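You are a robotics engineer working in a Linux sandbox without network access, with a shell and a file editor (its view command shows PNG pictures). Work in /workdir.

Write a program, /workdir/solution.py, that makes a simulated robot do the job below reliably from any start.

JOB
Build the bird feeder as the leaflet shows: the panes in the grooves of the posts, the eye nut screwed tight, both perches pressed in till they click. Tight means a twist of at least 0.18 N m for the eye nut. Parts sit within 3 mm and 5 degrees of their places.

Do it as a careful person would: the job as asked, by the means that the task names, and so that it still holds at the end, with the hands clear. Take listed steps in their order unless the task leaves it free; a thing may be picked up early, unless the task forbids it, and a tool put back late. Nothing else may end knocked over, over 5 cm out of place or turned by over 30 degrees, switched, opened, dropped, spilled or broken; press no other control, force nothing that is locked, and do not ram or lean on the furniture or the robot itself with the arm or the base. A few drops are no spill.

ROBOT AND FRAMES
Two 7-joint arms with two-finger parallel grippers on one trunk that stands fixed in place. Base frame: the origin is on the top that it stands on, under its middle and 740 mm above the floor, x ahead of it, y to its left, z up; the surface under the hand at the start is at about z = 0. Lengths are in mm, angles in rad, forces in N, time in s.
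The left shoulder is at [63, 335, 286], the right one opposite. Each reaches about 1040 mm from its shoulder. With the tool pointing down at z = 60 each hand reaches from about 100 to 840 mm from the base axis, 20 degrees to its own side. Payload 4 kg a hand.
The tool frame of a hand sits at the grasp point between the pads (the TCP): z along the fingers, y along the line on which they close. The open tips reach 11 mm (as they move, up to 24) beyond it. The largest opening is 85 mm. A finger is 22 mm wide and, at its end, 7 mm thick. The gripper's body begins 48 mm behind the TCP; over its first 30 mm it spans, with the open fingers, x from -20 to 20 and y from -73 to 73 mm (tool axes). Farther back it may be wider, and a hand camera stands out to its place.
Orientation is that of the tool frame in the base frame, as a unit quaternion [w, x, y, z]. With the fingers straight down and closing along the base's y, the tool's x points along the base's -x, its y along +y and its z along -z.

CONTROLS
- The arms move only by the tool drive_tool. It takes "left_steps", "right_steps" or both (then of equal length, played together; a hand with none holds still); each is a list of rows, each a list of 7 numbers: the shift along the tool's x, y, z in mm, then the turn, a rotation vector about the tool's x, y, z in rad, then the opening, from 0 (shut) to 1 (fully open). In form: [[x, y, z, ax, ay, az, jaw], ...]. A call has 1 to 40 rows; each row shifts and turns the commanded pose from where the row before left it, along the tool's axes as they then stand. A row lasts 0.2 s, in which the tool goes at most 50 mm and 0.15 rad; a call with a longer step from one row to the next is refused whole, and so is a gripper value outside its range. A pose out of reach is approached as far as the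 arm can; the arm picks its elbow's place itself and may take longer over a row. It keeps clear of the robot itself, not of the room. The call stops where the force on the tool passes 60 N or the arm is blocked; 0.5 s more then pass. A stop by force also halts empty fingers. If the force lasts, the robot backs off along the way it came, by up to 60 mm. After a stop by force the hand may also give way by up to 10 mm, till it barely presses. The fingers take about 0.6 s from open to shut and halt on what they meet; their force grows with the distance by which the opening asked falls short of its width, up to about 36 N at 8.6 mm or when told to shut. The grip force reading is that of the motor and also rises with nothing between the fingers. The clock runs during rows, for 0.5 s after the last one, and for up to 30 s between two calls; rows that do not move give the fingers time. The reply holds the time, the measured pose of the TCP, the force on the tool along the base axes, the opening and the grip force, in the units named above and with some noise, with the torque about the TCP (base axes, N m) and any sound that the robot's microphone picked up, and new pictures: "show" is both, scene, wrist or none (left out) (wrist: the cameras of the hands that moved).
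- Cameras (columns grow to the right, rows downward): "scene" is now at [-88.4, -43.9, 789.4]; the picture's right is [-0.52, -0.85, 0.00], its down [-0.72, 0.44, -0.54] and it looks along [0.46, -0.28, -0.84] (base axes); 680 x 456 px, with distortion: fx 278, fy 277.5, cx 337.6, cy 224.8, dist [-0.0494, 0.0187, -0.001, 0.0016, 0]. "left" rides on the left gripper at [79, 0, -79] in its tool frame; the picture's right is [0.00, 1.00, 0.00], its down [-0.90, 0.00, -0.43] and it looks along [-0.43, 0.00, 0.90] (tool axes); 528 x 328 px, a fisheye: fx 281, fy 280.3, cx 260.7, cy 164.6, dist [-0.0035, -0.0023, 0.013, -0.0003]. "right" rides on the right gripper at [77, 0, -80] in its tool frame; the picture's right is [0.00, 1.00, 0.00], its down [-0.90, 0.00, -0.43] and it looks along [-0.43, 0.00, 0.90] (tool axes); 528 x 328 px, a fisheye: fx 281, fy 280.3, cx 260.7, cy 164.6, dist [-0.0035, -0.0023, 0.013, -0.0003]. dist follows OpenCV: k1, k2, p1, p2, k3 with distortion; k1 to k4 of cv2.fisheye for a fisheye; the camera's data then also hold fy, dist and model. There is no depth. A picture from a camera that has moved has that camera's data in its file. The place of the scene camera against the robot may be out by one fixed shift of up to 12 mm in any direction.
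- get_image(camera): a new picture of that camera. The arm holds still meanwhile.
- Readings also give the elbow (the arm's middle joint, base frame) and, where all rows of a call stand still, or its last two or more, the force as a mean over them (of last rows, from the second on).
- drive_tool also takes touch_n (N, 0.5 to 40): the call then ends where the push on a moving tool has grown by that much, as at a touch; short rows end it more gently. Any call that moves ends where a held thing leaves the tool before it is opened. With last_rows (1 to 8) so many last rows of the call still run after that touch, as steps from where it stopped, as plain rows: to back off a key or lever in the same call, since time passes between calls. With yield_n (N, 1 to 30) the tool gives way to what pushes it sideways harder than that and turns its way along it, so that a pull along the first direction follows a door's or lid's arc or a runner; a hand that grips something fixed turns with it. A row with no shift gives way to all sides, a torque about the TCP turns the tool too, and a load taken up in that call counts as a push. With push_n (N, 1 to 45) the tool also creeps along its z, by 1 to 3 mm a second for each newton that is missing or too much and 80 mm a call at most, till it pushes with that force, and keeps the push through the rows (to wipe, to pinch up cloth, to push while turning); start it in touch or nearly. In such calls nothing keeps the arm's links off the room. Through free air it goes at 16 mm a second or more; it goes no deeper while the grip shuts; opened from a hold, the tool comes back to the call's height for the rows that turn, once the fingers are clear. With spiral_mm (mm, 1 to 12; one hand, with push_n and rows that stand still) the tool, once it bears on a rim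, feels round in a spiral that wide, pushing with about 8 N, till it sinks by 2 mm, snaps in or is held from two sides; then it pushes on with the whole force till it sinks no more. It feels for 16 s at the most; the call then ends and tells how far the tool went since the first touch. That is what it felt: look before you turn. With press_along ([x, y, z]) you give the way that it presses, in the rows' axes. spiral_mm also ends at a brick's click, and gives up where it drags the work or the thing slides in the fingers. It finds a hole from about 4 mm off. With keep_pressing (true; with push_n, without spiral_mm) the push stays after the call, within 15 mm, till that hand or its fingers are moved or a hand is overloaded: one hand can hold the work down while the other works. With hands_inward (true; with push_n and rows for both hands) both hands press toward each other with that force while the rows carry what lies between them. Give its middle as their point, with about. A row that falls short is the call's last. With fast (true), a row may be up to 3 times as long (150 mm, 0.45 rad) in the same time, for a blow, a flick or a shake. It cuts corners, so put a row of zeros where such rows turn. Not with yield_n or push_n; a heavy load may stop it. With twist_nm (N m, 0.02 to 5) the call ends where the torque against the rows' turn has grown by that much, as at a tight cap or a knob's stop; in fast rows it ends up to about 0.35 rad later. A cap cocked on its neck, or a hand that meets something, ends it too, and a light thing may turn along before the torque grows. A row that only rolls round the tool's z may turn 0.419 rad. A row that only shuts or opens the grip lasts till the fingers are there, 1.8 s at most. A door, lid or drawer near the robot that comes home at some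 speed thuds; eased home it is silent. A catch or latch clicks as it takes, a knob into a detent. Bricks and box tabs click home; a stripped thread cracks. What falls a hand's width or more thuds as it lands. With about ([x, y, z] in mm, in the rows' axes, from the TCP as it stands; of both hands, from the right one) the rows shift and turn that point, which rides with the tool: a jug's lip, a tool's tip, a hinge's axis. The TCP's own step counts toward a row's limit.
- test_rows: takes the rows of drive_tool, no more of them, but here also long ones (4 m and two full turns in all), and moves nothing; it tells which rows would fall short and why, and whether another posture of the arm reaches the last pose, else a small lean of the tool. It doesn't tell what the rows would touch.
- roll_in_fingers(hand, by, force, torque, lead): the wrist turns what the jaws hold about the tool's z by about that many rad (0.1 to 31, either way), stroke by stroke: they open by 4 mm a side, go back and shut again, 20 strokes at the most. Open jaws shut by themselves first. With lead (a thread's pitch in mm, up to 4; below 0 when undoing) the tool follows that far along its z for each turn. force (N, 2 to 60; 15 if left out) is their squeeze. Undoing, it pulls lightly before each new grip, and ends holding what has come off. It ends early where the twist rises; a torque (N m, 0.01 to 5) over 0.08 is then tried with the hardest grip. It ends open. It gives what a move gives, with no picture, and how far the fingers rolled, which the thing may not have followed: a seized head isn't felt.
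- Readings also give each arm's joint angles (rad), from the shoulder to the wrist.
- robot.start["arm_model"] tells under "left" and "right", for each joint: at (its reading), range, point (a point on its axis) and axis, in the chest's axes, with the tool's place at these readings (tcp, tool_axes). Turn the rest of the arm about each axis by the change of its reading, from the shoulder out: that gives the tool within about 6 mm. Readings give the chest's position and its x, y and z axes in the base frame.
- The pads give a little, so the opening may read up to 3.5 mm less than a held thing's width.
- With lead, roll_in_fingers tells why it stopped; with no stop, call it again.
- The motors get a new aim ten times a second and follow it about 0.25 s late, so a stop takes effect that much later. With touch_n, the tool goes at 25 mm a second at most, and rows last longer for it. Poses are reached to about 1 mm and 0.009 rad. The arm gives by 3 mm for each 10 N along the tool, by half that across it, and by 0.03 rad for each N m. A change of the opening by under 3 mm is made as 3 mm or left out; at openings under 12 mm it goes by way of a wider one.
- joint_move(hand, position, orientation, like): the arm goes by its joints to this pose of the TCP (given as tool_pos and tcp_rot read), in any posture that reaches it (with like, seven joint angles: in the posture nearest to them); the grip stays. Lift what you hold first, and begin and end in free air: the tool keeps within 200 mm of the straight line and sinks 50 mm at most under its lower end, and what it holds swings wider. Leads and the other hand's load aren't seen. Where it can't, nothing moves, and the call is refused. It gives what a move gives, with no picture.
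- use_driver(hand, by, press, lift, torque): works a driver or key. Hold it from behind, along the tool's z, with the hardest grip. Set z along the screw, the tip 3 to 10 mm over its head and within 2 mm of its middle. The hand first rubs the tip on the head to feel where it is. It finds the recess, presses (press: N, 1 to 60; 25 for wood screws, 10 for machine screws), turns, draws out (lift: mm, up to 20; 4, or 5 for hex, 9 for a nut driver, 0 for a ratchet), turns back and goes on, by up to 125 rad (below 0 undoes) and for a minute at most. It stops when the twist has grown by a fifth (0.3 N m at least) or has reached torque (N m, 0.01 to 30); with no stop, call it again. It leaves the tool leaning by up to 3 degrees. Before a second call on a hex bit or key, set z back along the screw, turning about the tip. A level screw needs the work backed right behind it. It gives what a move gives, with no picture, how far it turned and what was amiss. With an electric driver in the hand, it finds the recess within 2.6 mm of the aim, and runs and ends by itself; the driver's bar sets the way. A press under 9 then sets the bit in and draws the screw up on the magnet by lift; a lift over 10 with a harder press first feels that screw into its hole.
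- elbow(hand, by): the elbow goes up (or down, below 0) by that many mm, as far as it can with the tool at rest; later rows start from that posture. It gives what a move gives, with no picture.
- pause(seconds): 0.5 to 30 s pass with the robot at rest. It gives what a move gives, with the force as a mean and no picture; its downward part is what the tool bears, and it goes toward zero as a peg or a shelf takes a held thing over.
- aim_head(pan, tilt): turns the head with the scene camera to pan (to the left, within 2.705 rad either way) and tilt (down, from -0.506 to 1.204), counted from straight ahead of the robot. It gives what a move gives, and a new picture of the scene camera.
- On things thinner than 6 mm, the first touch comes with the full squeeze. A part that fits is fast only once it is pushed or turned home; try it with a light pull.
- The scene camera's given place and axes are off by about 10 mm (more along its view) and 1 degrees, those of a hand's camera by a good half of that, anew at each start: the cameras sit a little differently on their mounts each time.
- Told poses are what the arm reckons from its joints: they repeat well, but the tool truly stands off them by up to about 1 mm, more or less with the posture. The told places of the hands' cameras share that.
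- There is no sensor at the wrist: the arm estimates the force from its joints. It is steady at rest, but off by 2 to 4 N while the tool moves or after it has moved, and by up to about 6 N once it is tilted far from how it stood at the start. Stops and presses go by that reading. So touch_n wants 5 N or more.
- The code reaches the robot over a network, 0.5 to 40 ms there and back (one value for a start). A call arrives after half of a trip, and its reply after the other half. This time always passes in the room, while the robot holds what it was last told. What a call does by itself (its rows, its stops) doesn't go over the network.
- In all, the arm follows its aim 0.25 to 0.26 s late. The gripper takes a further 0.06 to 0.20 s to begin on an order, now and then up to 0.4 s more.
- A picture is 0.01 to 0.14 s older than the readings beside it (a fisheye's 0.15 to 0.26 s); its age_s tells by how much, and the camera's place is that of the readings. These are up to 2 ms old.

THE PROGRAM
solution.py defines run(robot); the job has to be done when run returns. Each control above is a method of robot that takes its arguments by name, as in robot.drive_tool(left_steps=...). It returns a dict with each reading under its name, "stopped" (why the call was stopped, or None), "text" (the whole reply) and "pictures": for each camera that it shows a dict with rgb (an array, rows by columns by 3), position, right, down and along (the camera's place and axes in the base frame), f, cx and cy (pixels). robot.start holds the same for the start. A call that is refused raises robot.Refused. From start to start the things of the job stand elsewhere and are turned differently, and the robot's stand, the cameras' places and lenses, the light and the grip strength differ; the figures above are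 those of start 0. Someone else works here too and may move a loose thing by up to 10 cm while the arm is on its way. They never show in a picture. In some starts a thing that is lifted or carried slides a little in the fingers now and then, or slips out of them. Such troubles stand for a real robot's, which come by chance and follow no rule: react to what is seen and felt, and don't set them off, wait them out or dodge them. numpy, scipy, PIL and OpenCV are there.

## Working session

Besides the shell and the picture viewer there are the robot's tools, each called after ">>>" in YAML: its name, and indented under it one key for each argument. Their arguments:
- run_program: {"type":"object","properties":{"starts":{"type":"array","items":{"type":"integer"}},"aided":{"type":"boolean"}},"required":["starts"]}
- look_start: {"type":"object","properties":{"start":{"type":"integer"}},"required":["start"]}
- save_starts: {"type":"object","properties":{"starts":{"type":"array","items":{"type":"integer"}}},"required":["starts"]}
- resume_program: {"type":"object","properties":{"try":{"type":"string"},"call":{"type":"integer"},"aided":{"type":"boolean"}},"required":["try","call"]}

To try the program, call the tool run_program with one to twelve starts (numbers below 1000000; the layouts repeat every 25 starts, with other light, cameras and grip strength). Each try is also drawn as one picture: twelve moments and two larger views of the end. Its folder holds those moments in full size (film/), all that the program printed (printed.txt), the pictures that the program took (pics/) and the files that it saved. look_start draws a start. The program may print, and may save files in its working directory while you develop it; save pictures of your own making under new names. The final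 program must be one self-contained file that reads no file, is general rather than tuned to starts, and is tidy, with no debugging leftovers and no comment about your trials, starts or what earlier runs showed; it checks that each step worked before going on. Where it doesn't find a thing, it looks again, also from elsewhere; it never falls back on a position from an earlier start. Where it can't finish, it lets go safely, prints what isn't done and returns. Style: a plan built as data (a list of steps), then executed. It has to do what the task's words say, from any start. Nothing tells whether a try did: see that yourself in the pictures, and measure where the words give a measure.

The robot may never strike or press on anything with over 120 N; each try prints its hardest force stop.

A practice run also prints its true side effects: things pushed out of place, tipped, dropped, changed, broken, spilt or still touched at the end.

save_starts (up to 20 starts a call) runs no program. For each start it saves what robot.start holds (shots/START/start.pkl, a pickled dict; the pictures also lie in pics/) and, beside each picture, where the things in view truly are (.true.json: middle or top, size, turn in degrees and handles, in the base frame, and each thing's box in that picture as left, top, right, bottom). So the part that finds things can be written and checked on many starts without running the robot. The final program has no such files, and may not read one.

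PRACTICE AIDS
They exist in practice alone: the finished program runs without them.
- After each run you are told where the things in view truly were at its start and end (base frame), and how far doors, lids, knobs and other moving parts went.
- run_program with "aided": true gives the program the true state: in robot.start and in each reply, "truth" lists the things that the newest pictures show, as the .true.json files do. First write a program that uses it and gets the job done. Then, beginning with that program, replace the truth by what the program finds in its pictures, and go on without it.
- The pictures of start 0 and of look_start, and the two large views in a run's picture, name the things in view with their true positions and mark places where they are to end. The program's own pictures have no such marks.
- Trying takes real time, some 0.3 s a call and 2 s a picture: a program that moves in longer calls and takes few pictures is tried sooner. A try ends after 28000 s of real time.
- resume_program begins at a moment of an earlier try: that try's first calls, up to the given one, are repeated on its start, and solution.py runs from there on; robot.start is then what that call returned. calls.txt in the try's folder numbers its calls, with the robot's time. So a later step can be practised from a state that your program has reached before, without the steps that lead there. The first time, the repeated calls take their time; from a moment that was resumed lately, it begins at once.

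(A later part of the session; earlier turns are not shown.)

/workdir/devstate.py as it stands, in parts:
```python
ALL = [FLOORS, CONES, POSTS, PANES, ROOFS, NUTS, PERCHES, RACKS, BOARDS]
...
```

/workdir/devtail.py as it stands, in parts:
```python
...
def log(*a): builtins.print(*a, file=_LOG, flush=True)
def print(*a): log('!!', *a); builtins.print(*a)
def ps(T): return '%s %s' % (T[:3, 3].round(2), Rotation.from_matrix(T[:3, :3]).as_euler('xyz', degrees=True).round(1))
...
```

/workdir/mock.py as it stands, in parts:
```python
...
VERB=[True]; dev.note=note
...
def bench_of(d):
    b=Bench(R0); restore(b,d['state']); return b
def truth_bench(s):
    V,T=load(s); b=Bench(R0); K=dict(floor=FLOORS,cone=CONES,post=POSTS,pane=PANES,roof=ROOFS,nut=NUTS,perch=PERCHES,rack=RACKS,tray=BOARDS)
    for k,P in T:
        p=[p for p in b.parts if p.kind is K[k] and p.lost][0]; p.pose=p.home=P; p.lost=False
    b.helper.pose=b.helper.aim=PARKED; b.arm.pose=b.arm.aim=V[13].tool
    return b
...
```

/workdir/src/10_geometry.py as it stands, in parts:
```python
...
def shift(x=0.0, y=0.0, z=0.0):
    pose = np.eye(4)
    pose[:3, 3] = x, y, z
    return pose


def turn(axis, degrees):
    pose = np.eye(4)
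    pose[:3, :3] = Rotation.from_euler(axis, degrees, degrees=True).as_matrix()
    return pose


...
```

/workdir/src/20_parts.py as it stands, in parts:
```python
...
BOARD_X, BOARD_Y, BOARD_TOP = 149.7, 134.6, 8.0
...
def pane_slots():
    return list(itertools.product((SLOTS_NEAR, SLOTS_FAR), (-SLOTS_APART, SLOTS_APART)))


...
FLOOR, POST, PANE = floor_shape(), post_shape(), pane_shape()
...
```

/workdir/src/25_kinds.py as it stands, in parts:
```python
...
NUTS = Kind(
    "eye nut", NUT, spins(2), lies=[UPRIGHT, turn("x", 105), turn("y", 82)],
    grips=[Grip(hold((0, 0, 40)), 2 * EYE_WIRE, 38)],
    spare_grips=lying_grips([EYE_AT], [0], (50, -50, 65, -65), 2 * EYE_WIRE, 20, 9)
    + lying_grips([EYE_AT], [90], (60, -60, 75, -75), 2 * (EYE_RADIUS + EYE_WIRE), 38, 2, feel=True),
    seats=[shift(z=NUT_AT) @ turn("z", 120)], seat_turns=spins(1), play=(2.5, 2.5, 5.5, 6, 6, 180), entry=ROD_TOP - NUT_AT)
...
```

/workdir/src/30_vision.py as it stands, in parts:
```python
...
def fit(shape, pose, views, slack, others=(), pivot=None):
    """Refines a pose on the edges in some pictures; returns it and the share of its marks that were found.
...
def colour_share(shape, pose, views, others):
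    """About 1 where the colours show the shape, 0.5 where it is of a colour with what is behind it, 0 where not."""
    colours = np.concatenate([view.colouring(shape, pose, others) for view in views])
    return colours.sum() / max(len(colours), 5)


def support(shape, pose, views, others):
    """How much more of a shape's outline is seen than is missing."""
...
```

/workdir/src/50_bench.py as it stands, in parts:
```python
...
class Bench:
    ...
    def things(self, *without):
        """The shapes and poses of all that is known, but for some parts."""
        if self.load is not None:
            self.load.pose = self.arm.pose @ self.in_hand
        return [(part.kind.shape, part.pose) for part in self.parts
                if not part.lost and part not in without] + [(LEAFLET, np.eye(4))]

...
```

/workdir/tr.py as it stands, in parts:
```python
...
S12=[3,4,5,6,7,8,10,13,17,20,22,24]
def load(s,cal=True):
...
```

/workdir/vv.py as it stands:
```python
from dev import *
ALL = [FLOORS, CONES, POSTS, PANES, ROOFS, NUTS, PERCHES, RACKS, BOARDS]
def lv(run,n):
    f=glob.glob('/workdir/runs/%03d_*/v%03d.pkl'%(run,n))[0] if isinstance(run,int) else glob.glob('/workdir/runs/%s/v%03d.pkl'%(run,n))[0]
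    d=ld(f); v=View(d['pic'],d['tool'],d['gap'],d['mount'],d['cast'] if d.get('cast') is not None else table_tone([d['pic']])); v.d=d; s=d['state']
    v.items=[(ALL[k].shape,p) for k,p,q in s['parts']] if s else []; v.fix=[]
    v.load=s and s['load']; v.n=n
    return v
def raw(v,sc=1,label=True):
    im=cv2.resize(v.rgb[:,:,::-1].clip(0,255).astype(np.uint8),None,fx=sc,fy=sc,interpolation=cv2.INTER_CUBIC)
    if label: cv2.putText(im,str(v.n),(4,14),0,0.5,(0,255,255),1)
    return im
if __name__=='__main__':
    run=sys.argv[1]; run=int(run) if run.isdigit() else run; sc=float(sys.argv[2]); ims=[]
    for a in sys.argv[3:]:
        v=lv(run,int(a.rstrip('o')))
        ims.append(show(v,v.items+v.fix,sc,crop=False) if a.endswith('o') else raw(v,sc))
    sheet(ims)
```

>>> run_program:
  starts: [3,7]
  aided: true

```text
start 3: the program ran to its end; ended at 871 s after 384 calls; force stops 0; side effects: none; picture: runs/018_start3/film.png
truly, at the start (base frame, mm): bird feeder floor middle [510.0, -196.0, 101.0], turned 95.0 degrees; seed cone middle [626.0, -39.0, 28.0], turned 82.0 degrees; grooved post middle [624.0, -606.0, 76.0], turned 87.0 degrees; feeder pane middle [430.0, -436.0, 58.0], turned 87.0 degrees; grooved post middle [627.0, -541.0, 76.0], turned 87.0 degrees; feeder pane middle [423.0, -560.0, 58.0], turned 87.0 degrees; grooved post middle [631.0, -476.0, 76.0], turned 177.0 degrees; feeder pane middle [530.0, -441.0, 58.0], turned 87.0 degrees; grooved post middle [634.0, -411.0, 76.0], turned -3.0 degrees; feeder pane middle [523.0, -565.0, 58.0], turned 87.0 degrees; feeder roof middle [480.0, 112.0, 42.0], turned 82.0 degrees; eye nut middle [491.0, -31.0, 27.0], turned 82.0 degrees; round perch middle [611.0, 99.0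, 21.0], turned 82.0 degrees; round perch middle [660.0, 92.0, 21.0], turned 82.0 degrees; cream parts board middle [524.0, -503.0, 13.0], turned 87.0 degrees; leaflet middle [248.0, -297.0, 133.0], turned 89.0 degrees
truly, at the end (base frame, mm): bird feeder floor middle [510.0, -197.0, 101.0], turned 93.0 degrees; seed cone middle [510.0, -197.0, 38.0], turned -70.0 degrees; grooved post middle [466.0, -245.0, 67.0], turned 3.0 degrees; feeder pane middle [556.0, -195.0, 80.0], turned 93.0 degrees; grooved post middle [558.0, -241.0, 67.0], turned 93.0 degrees; feeder pane middle [512.0, -243.0, 80.0], turned -177.0 degrees; grooved post middle [553.0, -149.0, 67.0], turned -177.0 degrees; feeder pane middle [507.0, -151.0, 80.0], turned -177.0 degrees; grooved post middle [462.0, -153.0, 67.0], turned -87.0 degrees; feeder pane middle [464.0, -199.0, 80.0], turned 93.0 degrees; feeder roof middle [510.0, -197.0, 161.0], turned 94.0 degrees; eye nut middle [510.0, -197.0, 214.0], turned 14.0 degrees; round perch middle [611.0, 99.0, 21.0], turned 82.0 degrees; round perch middle [660.0, 92.0, 21.0], turned 82.0 degrees; cream parts board middle [524.0, -503.0, 13.0], turned 87.0 degrees; scrap tray middle [280.0, 315.0, 23.0], turned 90.0 degrees
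The eye nut took a twist of 0.64 N m.
lay perch 1 in its notches: the perch is not where it was seen
lay perch 1 in its notches: the perch is not where it seemed to be
lay perch 1 in its notches: the perch is not where it seemed to be
lay perch 1 in its notches: the perch is not where it seemed to be
lay perch 1 in its notches: the perch is not where it seemed to be
lay perch 1 in its notches: the perch is not where it seemed to be
GAVE UP at 15 lay perch 1 in its notches

start 7: the program ran to its end; ended at 741 s after 349 calls; force stops 0; side effects: none; picture: runs/018_start7/film.png
truly, at the start (base frame, mm): bird feeder floor middle [549.0, -228.0, 101.0], turned 95.0 degrees; seed cone middle [636.0, -3.0, 28.0], turned 87.0 degrees; grooved post middle [635.0, -613.0, 76.0], turned 90.0 degrees; feeder pane middle [432.0, -453.0, 58.0], turned 90.0 degrees; grooved post middle [635.0, -548.0, 76.0], turned 90.0 degrees; feeder pane middle [432.0, -577.0, 58.0], turned 90.0 degrees; grooved post middle [635.0, -482.0, 76.0], turned 180.0 degrees; feeder pane middle [532.0, -453.0, 58.0], turned 90.0 degrees; grooved post middle [635.0, -418.0, 76.0], turned 0.0 degrees; feeder pane middle [532.0, -577.0, 58.0], turned 90.0 degrees; feeder roof middle [478.0, 135.0, 42.0], turned 87.0 degrees; eye nut middle [501.0, -7.0, 27.0], turned 87.0 degrees; round perch middle [609.0, 134.0, 21.0], turned 87.0 degrees; round perch middle [659.0, 131.0, 21.0], turned 87.0 degrees; cream parts board middle [530.0, -515.0, 13.0], turned 90.0 degrees; teal t-shirt middle [264.0, -745.0, 44.0], its own corners (two of the hem, then the upper outer ends) [[257.0, -748.0, 33.0], [251.0, -743.0, 7.0], [325.0, -756.0, 6.0], [181.0, -777.0, 6.0]], the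 middle of its top edge [262.0, -804.0, 7.0], 15% lying open
truly, at the end (base frame, mm): bird feeder floor middle [549.0, -229.0, 101.0], turned 96.0 degrees; seed cone middle [549.0, -228.0, 38.0], turned 54.0 degrees; grooved post middle [507.0, -279.0, 68.0], turned 6.0 degrees; feeder pane middle [503.0, -234.0, 80.0], turned -84.0 degrees; grooved post middle [599.0, -270.0, 68.0], turned 95.0 degrees; feeder pane middle [595.0, -225.0, 80.0], turned 96.0 degrees; grooved post middle [590.0, -178.0, 68.0], turned -175.0 degrees; feeder pane middle [544.0, -183.0, 80.0], turned -174.0 degrees; grooved post middle [498.0, -188.0, 68.0], turned -84.0 degrees; feeder pane middle [554.0, -275.0, 80.0], turned -174.0 degrees; feeder roof middle [549.0, -229.0, 161.0], turned 96.0 degrees; eye nut middle [549.0, -229.0, 219.0], turned -114.0 degrees; round perch middle [609.0, 134.0, 21.0], turned 87.0 degrees; round perch middle [659.0, 131.0, 21.0], turned 87.0 degrees; leaflet middle [248.0, -219.0, 133.0], turned 91.0 degrees; scrap tray middle [280.0, 315.0, 23.0], turned 90.0 degrees
find the other parts: the perch is not to be seen
screw the eye nut tight: the eye nut does not get tight
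screw the eye nut tight: the floor is not where it was
screw the eye nut tight: the floor is not to be seen
screw the eye nut tight: the floor is not to be seen
screw the eye nut tight: the perch is not to be seen
screw the eye nut tight: the eye nut does not seem to sit as it should
GAVE UP at 14 screw the eye nut tight
```

```bash
cd /workdir; echo S3; sed -n '/STEP 13/,$p' runs/018_start3/log.txt | cut -c1-190 | head -80
```

```text
S3
STEP 13 start the eye nut on the rod after call 217 t 450.5 cpu 53
   grip 6.0 [490.7  -31.25  47.67] [180.    0.1  83. ] [ 511.23 -196.02  236.8 ] [179.9   0.2 -54.3] 0.0
   seen eye nut v[63] 0.91 moved [ 0.33 -0.1   0.06] [ 0.  -0.2 -1.7] -> [490.55 -31.63   7.73] [  0.1  -0.3 -98.7]
   gripped 5.5 [0.05 0.05 0.23]
   seen floor v[64] 0.88 moved [0.17 0.16 0.2 ] [ 0.  -0.1  0.1] -> [ 510.56 -195.43    0.  ] [0.2 0.1 5.7]
   held eye nut v[64] 1.00 moved [ 0.02  0.14 -0.1 ] [ 0.  -0.2  0. ] -> [ 511.04 -196.19  215.13] [ -0.1  -0.3 125.7] 2.1 2.2
   entered True 3.33 [0.8 4.  2.6]
   seen floor v[65] 0.75 moved [ 1.    0.5  -0.11] [ 0.  -0.   0.4] -> [ 511.51 -194.83   -0.11] [0.2 0.1 6.1]
   seen eye nut v[65] 0.84 moved [-0.85  0.53  0.54] [-0.1 -0.   1. ] -> [ 511.51 -195.15  200.56] [-0.3 -0.4 91.2]
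   inspected True [  0.54   0.14   3.66  -0.41  -0.05 -34.73]
STEP 14 screw the eye nut tight after call 232 t 476.7 cpu 54
   stroke False 90.16 0.06 [-0.11  0.43  0.25] [-0.1  2.8  6. ] 5.5
   stroke False 90.16 -0.1 [ 0.29  0.13 -3.15] [-1.1  1.8  8.8] 5.5
   stroke False 90.16 -0.15 [ 0.29  0.63 -3.65] [-1.9  1.7  9.5] 5.5
   stroke False 90.4 -0.03 [ 0.59  0.53 -3.95] [-0.7  1.6  8.3] 5.5
   stroke False 90.32 0.11 [ 0.19  0.93 -4.65] [-2.4  2.   9.1] 5.5
   stroke False 89.84 0.02 [ 0.49  0.83 -5.35] [-1.6  1.9 10. ] 5.5
   stroke False 90.08 -0.01 [ 0.39  0.83 -5.45] [-1.4  2.1  8.4] 5.5
   stroke False 90.0 -0.03 [ 0.49  0.73 -6.15] [-1.7  1.   8.2] 5.5
   stroke False 90.0 0.12 [ 0.49  1.03 -6.75] [-0.2  2.2  9.9] 5.5
   stroke False 90.16 -0.11 [ 0.39  1.63 -6.95] [0.2 4.  8.9] 5.5
      [276 t636] stopped in row 17 (right hand): the torque grew by the amount asked; the commanded pose is now the measured one
   stroke True 90.32 0.23 [ 1.59 -1.07 -7.55] [0.2 2.6 0.1] 5.5
   stroke False 84.41 0.21 [ 1.79 -1.17 -7.55] [-3.9  3.  14.5] 5.5
   stroke False 78.55 0.14 [ 2.09 -1.17 -7.55] [-1.5  3.3 15.1] 5.5
   stroke False 72.75 0.07 [ 2.19 -1.17 -7.65] [-1.4  1.5 13. ] 5.5
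   stroke False 67.16 0.15 [ 2.39 -1.27 -7.65] [-1.5  1.9 12.8] 5.5
   stroke False 60.93 0.29 [ 2.89 -1.47 -7.95] [ 1.2  0.5 14.9] 5.5
   stroke False 54.92 0.14 [ 3.19 -1.57 -8.05] [ 3.7 -1.6 12.4] 5.5
   stroke False 229.03 0.18 [-0.01 -0.97 -7.75] [-0.5  0.7 12.8] 5.5
   stroke False 223.07 0.25 [ 0.19 -1.17 -7.75] [-0.4 -1.6 14.5] 5.5
   stroke False 217.34 0.22 [ 0.39 -1.27 -7.65] [-1.2 -1.1 13.3] 5.5
   stroke False 211.1 0.3 [ 0.49 -1.47 -7.75] [-0.5 -2.1 14.4] 6.0
   stroke False 205.43 0.35 [ 0.49 -1.67 -7.75] [ 2.  -0.9 15.2] 6.0
   stroke False 199.34 0.41 [ 0.49 -1.57 -7.85] [ 0.6 -4.3 13.6] 6.0
   stroke False 193.44 0.64 [ 0.39 -1.57 -7.85] [-0.6 -2.9 14.6] 6.0
!! The eye nut took a twist of 0.64 N m.
   seen floor v[66] 0.67 moved [-2.64 -1.9   0.07] [-0.   0.  -2.3] -> [ 509.08 -197.     -0.04] [0.2 0.1 3.9]
   seen eye nut v[66] 0.71 moved [ 0.26 -1.76  0.86] [-0.  -0.1  1.8] -> [ 508.82 -196.86  193.52] [   0.2    0.1 -167. ]
   inspected True [ 0.97  0.18 -3.44  0.2   0.35 68.76]
STEP 15 lay perch 1 in its notches after call 296 t 660.7 cpu 55
   grip 4.6 [ 367.48 -672.88   60.03] [172.3  37.8   0.9] [ 619.9  -233.66   46.84] [179.8  55.2 -86.3] 6.0
   seen perch v[67] 0.18 moved [ 1.67 -2.72  0.78] [ 2.1 -0.8 -7.9] -> [ 329.8  -677.23   28.04] [  6.   16.8 179.2]
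!! lay perch 1 in its notches: the perch is not where it was seen
   seen perch v[68, 69, 70] 0.13 moved [ 0.25 -0.89  0.93] [ 0.3  0.2 -1.2] -> [ 331.27 -678.86   28.79] [   6.3   17.2 -173.7]
   seen board with the rack v[71, 72, 73] 0.99 moved [0.01 0.12 0.02] [-0.   0.  -0.1] -> [ 523.76 -502.9     0.36] [ 0.1  0.1 -3. ]
   seen perch v[71, 72, 73] 0.61 moved [-298.69 -182.58  -73.4 ] [-2.8  4.4 80. ] -> [ 619.62 -467.32   25.46] [  3.3   1.5 -92.5]
   seen perch v[74, 75, 76] 0.30 moved [ 0.32 -0.37 -1.42] [ 0.  -1.1  0.3] -> [ 619.71 -467.61   23.98] [ 18.3   0.3 -92.6]
!! lay perch 1 in its notches: the perch is not where it seemed to be
   seen board with the rack v[77, 78, 79] 0.98 moved [ 0.31 -0.24 -0.17] [-0.  -0.1  0. ] -> [ 524.06 -503.16    0.19] [ 0.1 -0.  -3. ]
   seen perch v[77, 78, 79] 0.46 moved [84.33 -0.54  3.98] [-5.4 -3.6 -8.9] -> [ 614.19 -551.56   26.93] [-12.8  -0.4  77.9]
   seen board with the rack v[80, 81, 82] 0.99 moved [-0.13  0.18  0.04] [-0.  0.  0.] -> [ 523.94 -502.97    0.23] [ 0.1  0.  -2.9]
   seen perch v[80, 81, 82] 0.57 moved [ 1.59 -9.45  2.7 ] [-3.  -0.2  0.2] -> [ 609.74 -468.48   25.01] [ 15.3   1.2 -92.4]
   seen perch v[83, 84, 85] 0.32 moved [2.09 0.11 0.81] [ 0.  -1.1 -0.2] -> [ 609.54 -470.57   25.78] [ 15.3   0.2 -92.9]
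!! lay perch 1 in its notches: the perch is not where it seemed to be
   seen board with the rack v[86, 87, 88] 0.99 moved [ 0.07 -0.12  0.17] [ 0.  -0.1 -0. ] -> [ 524.  -503.1    0.4] [ 0.1 -0.  -3. ]
   seen perch v[86, 87, 88] 0.68 moved [-1.24  9.44 -2.46] [ 0.9 -1.6 -0. ] -> [ 619.54 -467.65   25.17] [13.8  0.3 87.1]
   seen perch v[89, 90, 91] 0.36 moved [-0.02 -0.11 -0.05] [-0.   0.  -0.5] -> [ 619.45 -467.62   25.09] [ 16.2  -0.1 -93.4]
!! lay perch 1 in its notches: the perch is not where it seemed to be
   seen board with the rack v[92, 93, 94] 0.98 moved [-0.11  0.01 -0.22] [-0.  0. -0.] -> [ 523.9  -503.09    0.18] [ 0.1 -0.  -3. ]
   seen perch v[92, 93, 94] 0.65 moved [-0.8   0.18 -0.15] [-1.6  0.7 -0.3] -> [ 619.79 -466.85   25.07] [ 0.4 -0.5 87.1]
   seen perch v[95, 96, 97] 0.49 moved [ 1.29 -0.08 -0.99] [-0.  -0.8 -0.1] -> [ 619.9  -468.14   24.09] [ 14.6  -0.3 -93.2]
!! lay perch 1 in its notches: the perch is not where it seemed to be
   seen board with the rack v[98, 99, 100] 0.97 moved [ 0.04 -0.09 -0.04] [ 0. -0.  0.] -> [ 523.93 -503.18    0.14] [ 0.1 -0.  -2.9]
   seen perch v[98, 99, 100] 0.43 moved [ 0.58 -9.63  4.36] [-1.  -0.3  0. ] -> [ 609.36 -466.91   26.86] [ 58.6   0.1 -93. ]
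   seen board with the rack v[101, 102, 103] 0.99 moved [-0.22  0.35 -0.09] [-0.   0.1 -0. ] -> [ 523.73 -502.82    0.05] [ 0.1  0.1 -3. ]
   seen perch v[101, 102, 103] 0.59 moved [ 2.78 -9.93  2.3 ] [4.9 0.2 0.2] -> [ 609.47 -469.11   24.77] [  4.5   0.6 -92.7]
   seen perch v[104, 105, 106] 0.35 moved [1.99 0.52 0.87] [ 0.  -0.5 -0. ] -> [ 609.58 -471.11   25.75] [ 19.5   0.1 -92.9]
!! lay perch 1 in its notches: the perch is not where it seemed to be
!! GAVE UP at 15 lay perch 1 in its notches
```

```bash
cd /workdir; echo S7; sed -n '/STEP 2 /,/STEP 3 /p' runs/018_start7/log.txt | cut -c1-150 | tail -n +11; sed -n '/STEP 13/,$p' runs/018_start7/log.txt | cut -c1-170 | awk 'NR<32 || !/stroke/' | head -70
```

```text
S7
   seen pane v[8, 9, 10] 0.52 moved [ 5.52 47.88  5.62] [ 1.8  1.5 89.8] -> [ 530.52 -452.12    5.62] [ 2.1 -0.2 89.8]
   seen floor v[11, 12, 13] 0.94 moved [-0.08  0.09  0.14] [ 0.1  0.  -0. ] -> [ 548.21 -228.1     0.14] [0.1 0.1 5.5]
   seen pane v[11, 12, 13] 0.67 moved [ 5.16 47.28  6.33] [ 1.8  2.5 89.8] -> [ 530.16 -452.72    6.33] [ 2.8  0.4 89.9]
   seen roof v[14, 15, 16] 0.83 moved [-58.14  75.14   8.17] [-0.1  0.1 -2.5] -> [476.86 135.14   8.17] [-0.1  0.1 -2.5]
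   seen seed cone v[14, 15, 16] 0.91 moved [100.77 -62.3    8.11] [ 0.   0.1 -6.4] -> [635.77  -2.3    8.11] [0.  0.1 8.6]
   seen eye nut v[14, 15, 16] 0.80 moved [-34.97 -66.41   8.84] [-0.2 -0.2 85.7] -> [500.03  -6.41   8.84] [-0.3 -0.  85.7]
   seen plain board v[14, 15, 16] 0.98 moved [-0.37 31.98  0.44] [ 0.1  0.  -2.6] -> [534.63  91.98   0.44] [ 0.1  0.  -2.6]
   seen perch: none
   seen perch: none
   seen perch v[11, 12, 13] 0.47 moved [-182.38 -395.21   19.07] [ 2.5 -3.8 86.6] -> [ 352.62 -335.21   19.07] [  0.7   4.1 -93.3]
   seen perch v[8, 9, 10] 0.31 moved [-177.3  -521.95   72.12] [ -1.7 -71.1 -30.4] -> [ 357.7  -461.95   72.12] [ 52.5  64.6 120.9]
!! find the other parts: the perch is not to be seen
   seen roof v[17, 18, 19] 0.82 moved [-0.04 -0.06  0.21] [ 0.1 -0.1 -0.1] -> [476.82 135.07   8.38] [-0.   0.  -2.6]
   seen seed cone v[17, 18, 19] 0.84 moved [-0.08 -0.03 -0.46] [0.2 0.1 0.1] -> [635.68  -2.32   7.65] [ 0.2  0.1 -6.3]
   seen eye nut v[17, 18, 19] 0.78 moved [-0.11 -0.22  0.15] [-0.5 -0.4  0.8] -> [500.24  -6.53   8.99] [-0.8 -0.4 86.5]
   seen plain board v[17, 18, 19] 0.99 moved [-0.05 -0.08  0.4 ] [0.1 0.  0. ] -> [534.57  91.91   0.85] [ 0.1  0.1 -2.6]
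   seen perch v[17, 18, 19] 0.76 moved [72.72 76.34 21.57] [-0.7  3.9 87.5] -> [607.72 136.34  21.57] [ -2.   -3.  -92.4]
   seen perch: none
   seen perch: none
   seen floor v[20, 21, 22] 0.94 moved [ 0.01  0.   -0.14] [-0.  0. -0.] -> [ 548.22 -228.1    -0.  ] [0.1 0.1 5.5]
   seen perch v[20, 21, 22] 0.68 moved [-184.6  -390.82   16.97] [ 5.3  3.3 89.6] -> [ 350.4  -330.82   16.97] [ 5.5 -1.2 89.6]
STEP 3 set the seed cone over the rod after call 48 t 150.5 cpu 59
STEP 13 start the eye nut on the rod after call 243 t 488.1 cpu 72
   grip 5.98 [499.68  -6.8   48.98] [179.2  -0.4  86.5] [ 548.22 -229.04  237.01] [-179.9    0.1  -54.6] 0.0
   seen eye nut v[83] 0.82 moved [-0.49  0.51  0.04] [-0.6 -0.2  3.2] -> [500.77  -6.07   9.04] [  0.2   0.2 -90.3]
   gripped 5.6 [0.38 1.38 0.64]
   seen floor v[84] 0.79 moved [-0.45  0.03 -0.81] [0.  0.  0.2] -> [ 547.73 -228.58   -0.74] [0.1 0.  5.6]
   held eye nut v[84] 0.88 moved [-0.28  0.55 -0.41] [-0.1 -0.1  0. ] -> [ 548.49 -229.72  216.53] [ -0.2  -0.3 125.5] 3.8 2.0
   entered True 4.88 [-0.6 -0.5  1.3]
   seen floor v[85] 0.66 moved [ 0.63  0.56 -1.48] [ 0.1 -0.  -0.7] -> [ 548.29 -227.95   -2.22] [ 0.2 -0.   4.9]
   seen eye nut v[85] 0.60 moved [ 1.75  0.33 -0.25] [-0.1 -0.1  0.6] -> [ 548.46 -226.39  198.88] [-0.6 -0.4 90.3]
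   inspected True [  1.81  -1.39   3.92  -0.6    0.05 -34.46]
STEP 14 screw the eye nut tight after call 259 t 514.0 cpu 73
   stroke False 90.0 0.12 [ 0.51 -0.85 -0.12] [-3.9 -2.2 10.7] 5.6
   stroke False 89.92 0.22 [ 0.51 -1.15 -0.72] [-2.2 -2.6 10.3] 5.6
   stroke False 84.0 0.08 [ 0.51 -1.15 -0.72] [-2.6 -1.6 14.3] 5.6
   stroke False 77.66 0.14 [ 0.51 -1.15 -0.72] [-6.3 -3.1 14. ] 5.6
   stroke False 71.77 -0.02 [ 0.31 -1.15 -0.82] [-3.2 -2.6 15.1] 5.6
   stroke False 66.01 -0.03 [ 0.31 -1.05 -0.82] [-3.7 -2.7 14.7] 5.6
!! screw the eye nut tight: the eye nut does not get tight
   seen floor v[86] 0.48 moved [-0.33 -0.57 -0.81] [ 0.  -0.  -0.4] -> [ 548.02 -228.54   -3.03] [ 0.3 -0.   4.5]
!! screw the eye nut tight: the floor is not where it was
   seen floor v[87, 88, 89] 0.41 moved [-19.63  -0.49   2.19] [-0.  -0.   0.7] -> [ 529.09 -230.12   -0.03] [ 0.2 -0.   5.6]
   seen floor v[87, 88, 89] 0.40 moved [-19.7   -0.55   2.24] [-0.  -0.1  0.7] -> [ 529.03 -230.19    0.01] [ 0.2 -0.1  5.6]
   seen board with the rack v[90, 91, 92] 0.92 moved [ 0.08  0.39 -0.35] [ 0.  -0.   0.1] -> [ 529.69 -514.89   -0.11] [-0.  -0.1  0.1]
   seen floor v[90, 91, 92] 0.33 moved [ 146.33 -126.99    2.45] [ -0.2  -0.1 -22.1] -> [ 702.41 -341.71   -0.28] [  0.   -0.  -17.2]
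   seen plain board v[93, 94, 95] 1.00 moved [ 0.55  0.16 -0.22] [-0.  -0.   0.1] -> [535.13  92.05   0.62] [ 0.1  0.  -2.5]
   seen perch: none
   seen floor v[93, 94, 95] 0.33 moved [177.89 289.62   0.65] [ -0.3  -0.1 -26.2] -> [698.4   75.07  -0.2 ] [ -0.1  -0.  -21.3]
!! screw the eye nut tight: the floor is not to be seen
   seen floor v[96, 97, 98] 0.40 moved [-19.72  -0.6    2.04] [-0.2 -0.1  0.8] -> [ 529.   -230.24   -0.19] [ 0.1 -0.1  5.7]
   seen floor v[96, 97, 98] 0.40 moved [-19.75  -0.58   2.07] [-0.2 -0.1  0.8] -> [ 528.97 -230.23   -0.16] [ 0.  -0.1  5.7]
   seen board with the rack v[99, 100, 101] 0.95 moved [0.17 0.05 0.49] [0. 0. 0.] -> [ 529.86 -514.84    0.37] [-0.  -0.   0.1]
   seen floor: none
   seen plain board v[102, 103, 104] 0.99 moved [ 0.11 -0.05  0.02] [ 0. -0. -0.] -> [535.24  91.99   0.64] [ 0.1  0.  -2.5]
   seen floor v[102, 103, 104] 0.31 moved [176.32 219.8    1.46] [ -0.2  -0.  -22.9] -> [702.72   5.53   0.31] [  0.   0. -18.]
!! screw the eye nut tight: the floor is not to be seen
   seen floor v[105, 106, 107] 0.72 moved [-0.34 -0.36  2.13] [-0.1  0.1  0.7] -> [ 547.99 -228.35   -0.09] [0.1 0.1 5.6]
   seen plain board v[108, 109, 110] 0.99 moved [ 0.28  0.08 -0.35] [-0.  0. -0.] -> [535.52  92.06   0.29] [ 0.1  0.1 -2.5]
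   seen perch v[108, 109, 110] 0.05 moved [-382.52  149.82  -19.36] [-2.1 -3.6  7.1] -> [ 441.23 -239.67   27.46] [ -0.1   0.8 -85.4]
   seen plain board v[111, 112, 113] 1.00 moved [-0.38 -0.1   0.22] [ 0. -0.  0.] -> [535.14  91.97   0.51] [ 0.1  0.1 -2.5]
   seen perch v[111, 112, 113] 0.01 moved [-380.58  153.64  -20.66] [-2.1 -3.4  4.2] -> [ 437.46 -237.63   26.19] [ -0.1   0.5 -88.2]
   seen perch v[105, 106, 107] 0.44 moved [-251.65  247.69  -29.88] [-5.2 -2.9  0.6] -> [ 348.66 -105.31   13.64] [-3.1  0.1 88.2]
   seen board with the rack v[114, 115, 116] 0.94 moved [-0.07  0.23 -0.09] [-0. -0. -0.] -> [ 529.79 -514.61    0.29] [-0.  -0.   0.1]
   seen perch v[114, 115, 116] 0.34 moved [-610.53  213.95   17.48] [ 2.  65.9 12.2] -> [ 368.96 -462.49   78.36] [-71.  -66.  -60.2]
!! screw the eye nut tight: the perch is not to be seen
   seen plain board v[117, 118, 119] 1.00 moved [ 0.34  0.17 -0.07] [-0.  0. -0.] -> [535.48  92.13   0.45] [ 0.1  0.1 -2.5]
   seen perch v[117, 118, 119] 0.70 moved [ 4.06 -0.29 -0.88] [-0.   1.1  0.5] -> [608.15 140.34  20.47] [ 2.   4.1 88.1]
   seen floor v[120] 0.64 moved [ 0.36  0.4  -0.71] [ 0.2  0.  -0.1] -> [ 548.31 -227.92   -0.8 ] [0.3 0.1 5.6]
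   seen eye nut v[120] 0.68 moved [-2.19 -0.28  0.16] [ 0.1 -0.   3.9] -> [ 549.77 -225.85  191.7 ] [  -0.    -0.2 -109.6]
   inspected True [ -1.8    2.56  -4.5   -0.01  -0.46 -54.9 ]
!! screw the eye nut tight: the eye nut does not seem to sit as it should
!! GAVE UP at 14 screw the eye nut tight
```

```bash
cd /workdir; sed -n '/STEP 14/,$p' runs/018_start7/log.txt | grep stroke | awk '{printf "%s %d %s z%s | ", substr($2,1,1),$3,$4,$0~/\]/?gensub(/.*\[[^]]* ([-0-9.]+) *\] \[.*/,"\\1",1):""}' 2>/dev/null || python3 - <<'E'
import re
L=[l for l in open('/workdir/runs/018_start7/log.txt') if 'stroke' in l]
o=[]
for l in L:
    a=l.split(); z=re.findall(r'\[(.*?)\]',l)[0].split()[2]
    o.append('%s%d:%s z%s'%(a[1][0],float(a[2]),a[3],z))
print(' | '.join(o))
E
grep -h "seen perch" runs/01[45]_start*/log.txt | grep "v\[1[0-9], " | cut -c1-130
```

```text
F 90 0.12 z-0.12 | F 89 0.22 z-0.72 | F 84 0.08 z-0.72 | F 77 0.14 z-0.72 | F 71 -0.02 z-0.82 | F 66 -0.03 z-0.82 |    seen perch v[11, 12, 13] 0.91 moved [123.98  62.12  20.37] [-0.2  0.3 86.3] -> [658.98 122.12  20.37] [  0.   -0.3 -93.7]
   seen perch v[11, 12, 13] 0.90 moved [73.98 65.48 19.99] [-0.1  0.1 86.4] -> [608.98 125.48  19.99] [-0.   0.2 86.4]
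   seen perch v[11, 12, 13] 0.80 moved [123.18  33.01  20.35] [-0.2  0.2 88.2] -> [658.18  93.01  20.35] [  0.   -0.2 -91.8]
   seen perch v[11, 12, 13] 0.78 moved [73.17 34.54 20.34] [-0.1  0.1 88.2] -> [608.17  94.54  20.34] [-0.   0.2 88.2]
   seen perch v[11, 12, 13] 0.84 moved [121.55  58.13  20.34] [-0.2  0.2 88.1] -> [656.55 118.13  20.34] [  0.   -0.2 -91.9]
   seen perch v[11, 12, 13] 0.82 moved [71.31 62.16 21.91] [ 0.3 -0.3 88.1] -> [606.31 122.16  21.91] [  0.    0.4 -91.9]
   seen perch v[11, 12, 13] 0.90 moved [77.94 35.47 19.41] [-0.1  0.1 84. ] -> [612.94  95.47  19.41] [ 0.   0.2 84. ]
   seen perch v[11, 12, 13] 0.85 moved [127.53  30.55  20.05] [ 0.  -0.  83.9] -> [662.53  90.55  20.05] [  0.    0.  -96.1]
```

```bash
cd /workdir; python3 vv.py 018_start7 1.5 85o 86o 87 105o
```

```text
(no output)
```

View /workdir/v/a.png

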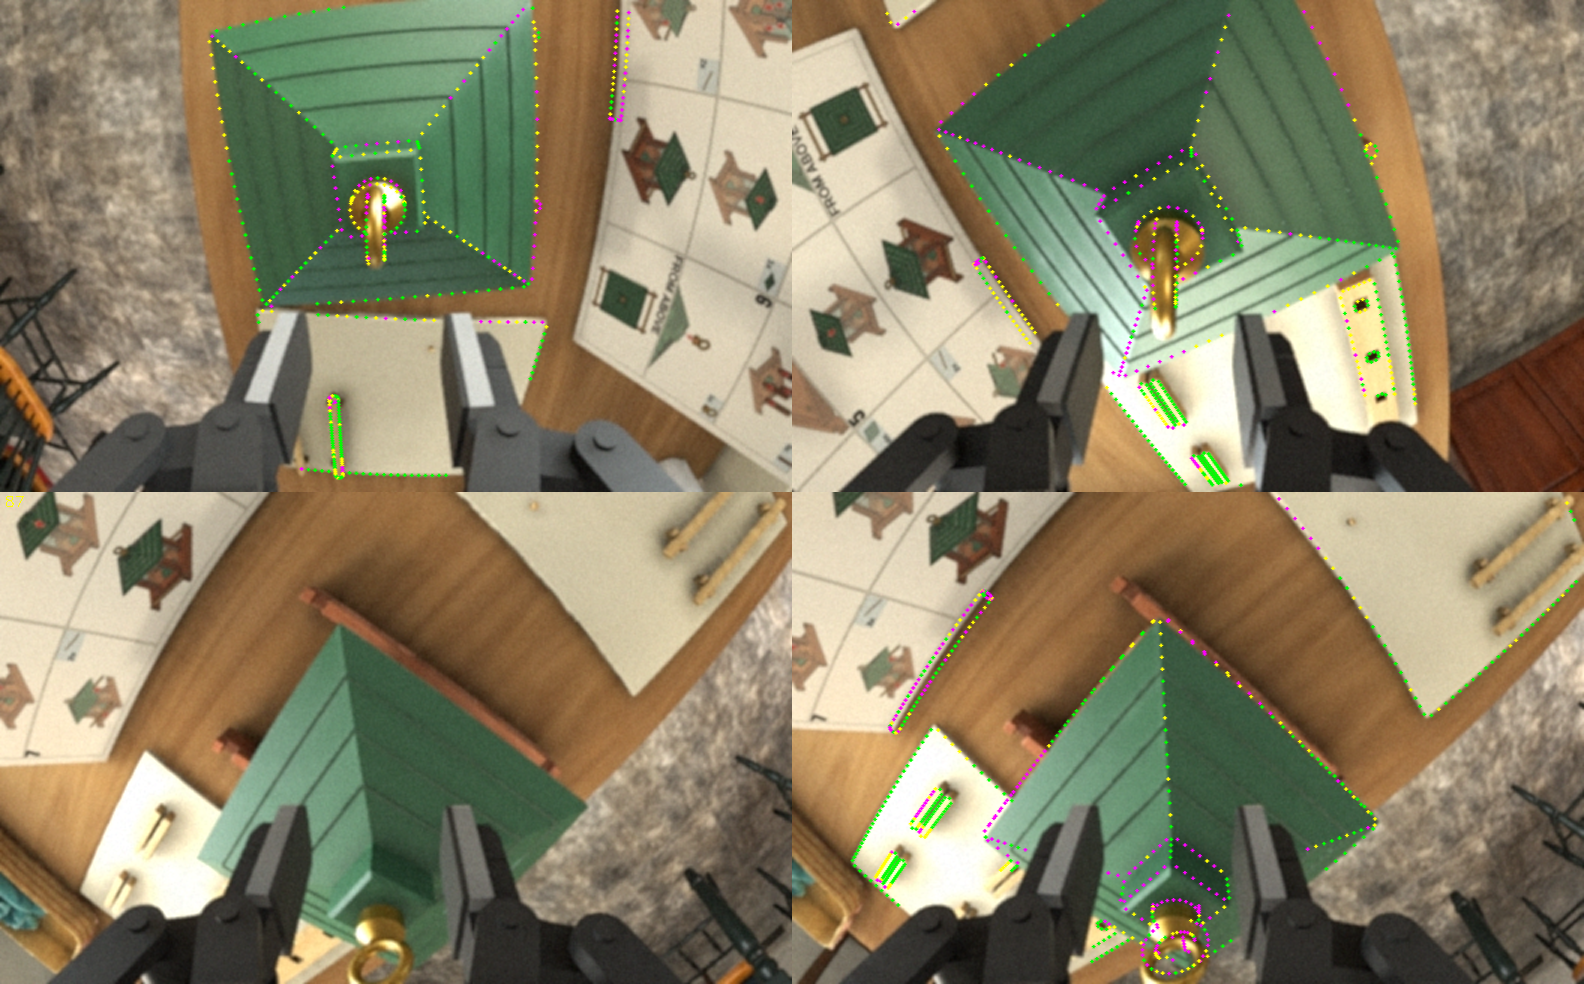

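```bash
cd /workdir; sed -n 258,280p runs/018_start7/calls.txt | tr '\n' ';'; echo; python3 - <<'E'
from tr import *
for n in (85,86):
    v=lv('018_start7',n); print(n,v.d['call'],ps(v.tool),v.gap,[(t['name'],t['centre'],t['yaw'],t['tilt']) for t in v.d['truth'] if 'nut' in t['name'] or 'floor' in t['name'] or 'roof' in t['name']])
    s=v.d['state']; print([ps(p) for k,p,q in s['parts'] if ALL[k] is NUTS], s['arms'][0][0])
E
ls runs/018_start7 | head -20; grep -n "mount" runs/018_start*/log.txt
```

```text
258 513.3 s drive_tool;259 514.0 s drive_tool;260 519.5 s drive_tool;261 521.8 s drive_tool;262 522.9 s drive_tool;263 528.9 s drive_tool;264 530.2 s drive_tool;265 535.5 s drive_tool;266 536.6 s drive_tool;267 542.0 s drive_tool;268 542.9 s drive_tool;269 543.8 s drive_tool;270 544.7 s drive_tool;271 545.6 s drive_tool;272 547.1 s drive_tool;273 552.4 s drive_tool;274 553.5 s drive_tool;275 554.5 s drive_tool;276 555.8 s drive_tool;277 556.7 s drive_tool;278 557.5 s drive_tool;279 558.4 s drive_tool;280 561.5 s drive_tool;
85 259 [ 547.8 -206.2  278.9] rpy [179.76   0.24 -89.51] 38.0 [('bird feeder floor', [549.0, -229.0, 101.0], 95.0, 0), ('feeder roof', [548.0, -230.0, 161.0], 95.0, 0), ('eye nut', [549.0, -229.0, 220.0], -90.0, 0)]
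['[ 548.26 -228.4   200.72] rpy [-0.45 -0.22 90.41]'] [ 5.6   0.47  7.4   0.01 -0.   -0.  ]
86 278 [ 539.1 -249.1  239.7] rpy [179.97   0.16  65.76] 38.0 [('bird feeder floor', [549.0, -229.0, 101.0], 96.0, 0), ('feeder roof', [549.0, -229.0, 161.0], 96.0, 0), ('eye nut', [549.0, -229.0, 219.0], -114.0, 0)]
['[ 548.73 -227.99  189.97] rpy [   0.03   -0.16 -114.24]'] [ 5.6   0.47  7.4   0.01 -0.   -0.  ]
calls.txt
film
film.png
log.txt
pics
printed.txt
s00.pkl
s01.pkl
s02.pkl
s03.pkl
s04.pkl
s05.pkl
s06.pkl
s07.pkl
s08.pkl
s09.pkl
s10.pkl
s11.pkl
s12.pkl
s13.pkl
runs/018_start3/log.txt:3:   mount [ 3.08  3.72 -0.27] [-0.79 -0.19 -0.32] 1.0
runs/018_start3/log.txt:185:      [276 t636] stopped in row 17 (right hand): the torque grew by the amount asked; the commanded pose is now the measured one
runs/018_start7/log.txt:3:   mount [5.6  0.47 7.4 ] [ 0.69 -0.27 -0.17] 0.95
```

```bash
cd /workdir; cat > t10.py <<'E'
from mock import *
VERB[0]=False
def row(tag,V,b,R):
    out=[]
    for x,y in pane_slots():
        P=R@shift(x,y,BOARD_TOP)@turn('z',90)
        there=any(s is PANE and np.linalg.norm(p[:2,3]-P[:2,3])<15 for s,p in b.things())
        oth=[(s,p) for s,p in b.things() if not(s is PANE and np.linalg.norm(p[:2,3]-P[:2,3])<15)]
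        f=[fit(PANE,P@turn('x',l),V,(1.5,.5,.5,1,.5,.7),oth) for l in (-3,3)]
        Q,sh=max(f,key=lambda q:q[1]); out.append('%s%.2f/%.2f/%+5.1f'%('*' if there else ' ',sh,colour_share(PANE,Q,V,oth),support(PANE,Q,V,oth)))
    print(tag,*out)
for s in S12:
    V,T=load(s); b=truth_bench(s); row('012/%2d'%s,V[11:14],b,b.rack.pose)
for run,ns,m in (('018_start7',(8,9,10),23),('018_start7',(90,91,92),92),('018_start3',(71,72,73),73),('014_start4',(43,44,45),46),('014_start5',(65,66,67),67)):
    V=[lv(run,n) for n in ns]; b=bench_of(lv(run,m).d); row(run,V,b,b.rack.pose)
E
python3 t10.py; python3 vv.py 018_start7 1.5 8 9 10 11
```

```text
012/ 3 *0.73/0.50/ +5.6 *0.78/0.48/+12.5 *0.72/0.59/ +8.4 *0.68/0.52/ +6.8
012/ 4 *0.89/0.79/+21.1 *0.78/0.81/+18.3 *0.78/0.76/+17.5 *0.70/0.86/+12.6
012/ 5 *0.83/0.70/+12.2 *0.74/0.66/+11.6 *0.72/0.67/ +6.9 *0.70/0.60/ +6.7
012/ 6 *0.67/0.77/ +6.0 *0.72/0.72/ +9.5 *0.47/0.88/ -6.6 *0.66/0.73/ +7.1
012/ 7 *0.81/0.71/+18.7 *0.61/0.73/ -1.7 *0.68/0.81/ +8.2 *0.54/0.74/ +1.9
012/ 8 *0.84/0.78/+14.1 *0.77/0.79/+12.2 *0.80/0.75/+17.3 *0.74/0.67/+11.6
012/10 *0.75/0.78/+11.2 *0.74/0.77/ +9.1 *0.73/0.78/+11.7 *0.72/0.71/ +3.6
012/13 *0.88/0.56/+20.1 *0.67/0.58/+12.4 *0.71/0.63/+11.6 *0.58/0.64/ +2.6
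012/17 *0.71/0.76/ +4.7 *0.64/0.79/ +5.3 *0.58/0.83/ -2.4 *0.61/0.73/ -0.9
012/20 *0.82/0.49/+18.0 *0.74/0.54/+11.2 *0.76/0.68/ +9.7 *0.75/0.66/+11.3
012/22 *0.78/0.71/+14.5 *0.70/0.64/ +7.8 *0.73/0.79/+14.1 *0.64/0.70/ +6.6
012/24 *0.84/0.78/+21.2 *0.66/0.81/ +5.2 *0.73/0.89/ +9.8 *0.65/0.88/ +6.5
018_start7 *0.82/0.46/+21.9 *0.62/0.51/ +3.2 *0.72/0.37/+10.2 *0.63/0.29/ +5.4
018_start7  0.34/0.12/-15.0  0.34/0.10/-14.4  0.28/0.11/-27.5  0.53/0.11/ -4.9
018_start3  0.39/0.07/-11.0  0.46/0.09/ -9.3  0.34/0.10/-23.3  0.37/0.08/ -8.6
014_start4 *0.84/0.85/+15.6 *0.86/0.88/+12.7 *0.81/0.62/+14.6  0.29/0.13/-11.0
014_start5  0.33/0.13/ -6.7  0.38/0.19/-15.3  0.40/0.22/ -5.9  0.37/0.14/-19.6
```

View /workdir/v/a.png

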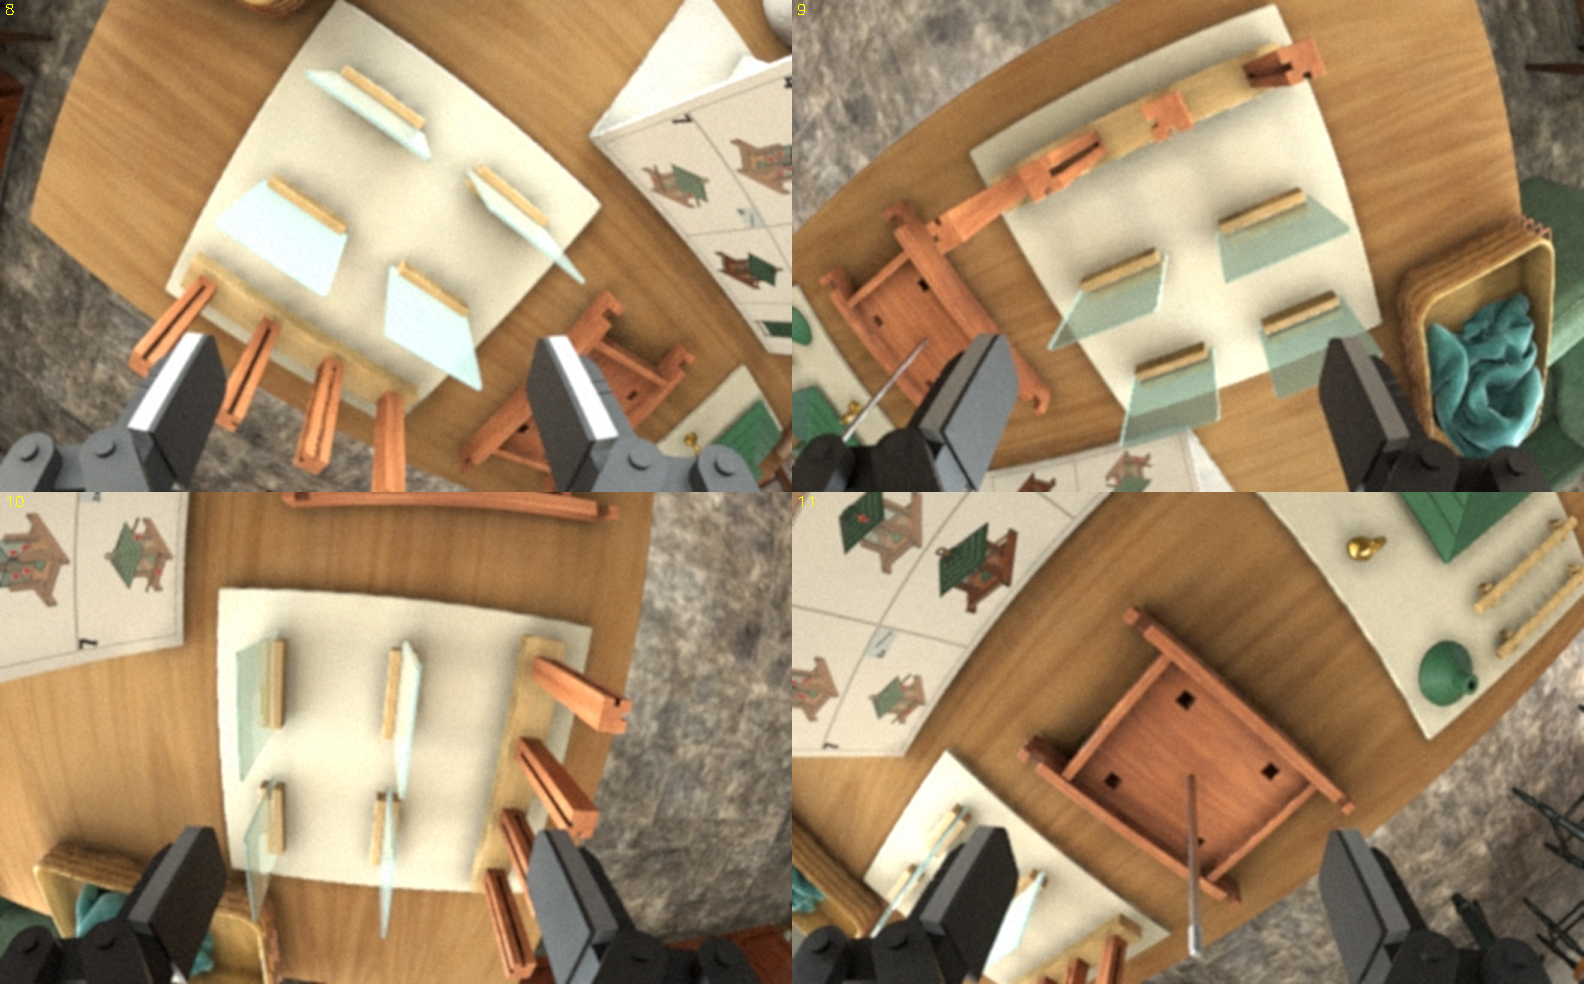

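```bash
cd /workdir; python3 - <<'E'
import glob,json,collections
J={"bird feeder floor","seed cone","grooved post","feeder pane","feeder roof","eye nut","round perch","cream parts board"}
D=collections.defaultdict(list)
for f in sorted(glob.glob('shots/*/pics/*.true.json')):
    t=json.load(open(f)); t=t if isinstance(t,list) else t.get('things') or list(t.values())[0]
    for q in t:
        if q['name'] not in J: D[q['name']].append((int(f.split('/')[1]),q.get('centre'),q.get('size'),q.get('yaw')))
for k,v in D.items():
    s=sorted({a[0] for a in v}); import numpy as np
    c=np.array([a[1] for a in v if a[1]]); print(k,s if len(s)<12 else len(s),c.min(0),c.max(0),v[0][2],v[0][3])
E
python3 - <<'E'
import cv2,numpy as np,glob
ims=[cv2.resize(cv2.imread('/workdir/shots/%d/pics/000_scene.png'%s)[40:400,60:680],None,fx=.62,fy=.62,interpolation=cv2.INTER_AREA) for s in (1,2,3,5,7,9,11,12,14,16,18,21)]
cv2.imwrite('/workdir/v/a.png',np.vstack([np.hstack(ims[i:i+4]) for i in (0,4,8)]))
E
```

```text
leaflet [1, 2, 3, 6, 10, 15, 18, 20, 21] [ 242. -297.  133.] [ 255. -214.  133.] [420.0, 193.0, 265.0] 89.0
teal t-shirt [4, 7, 8, 13, 23, 24] [ 264. -746.   44.] [ 264. -745.   44.] None None
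```

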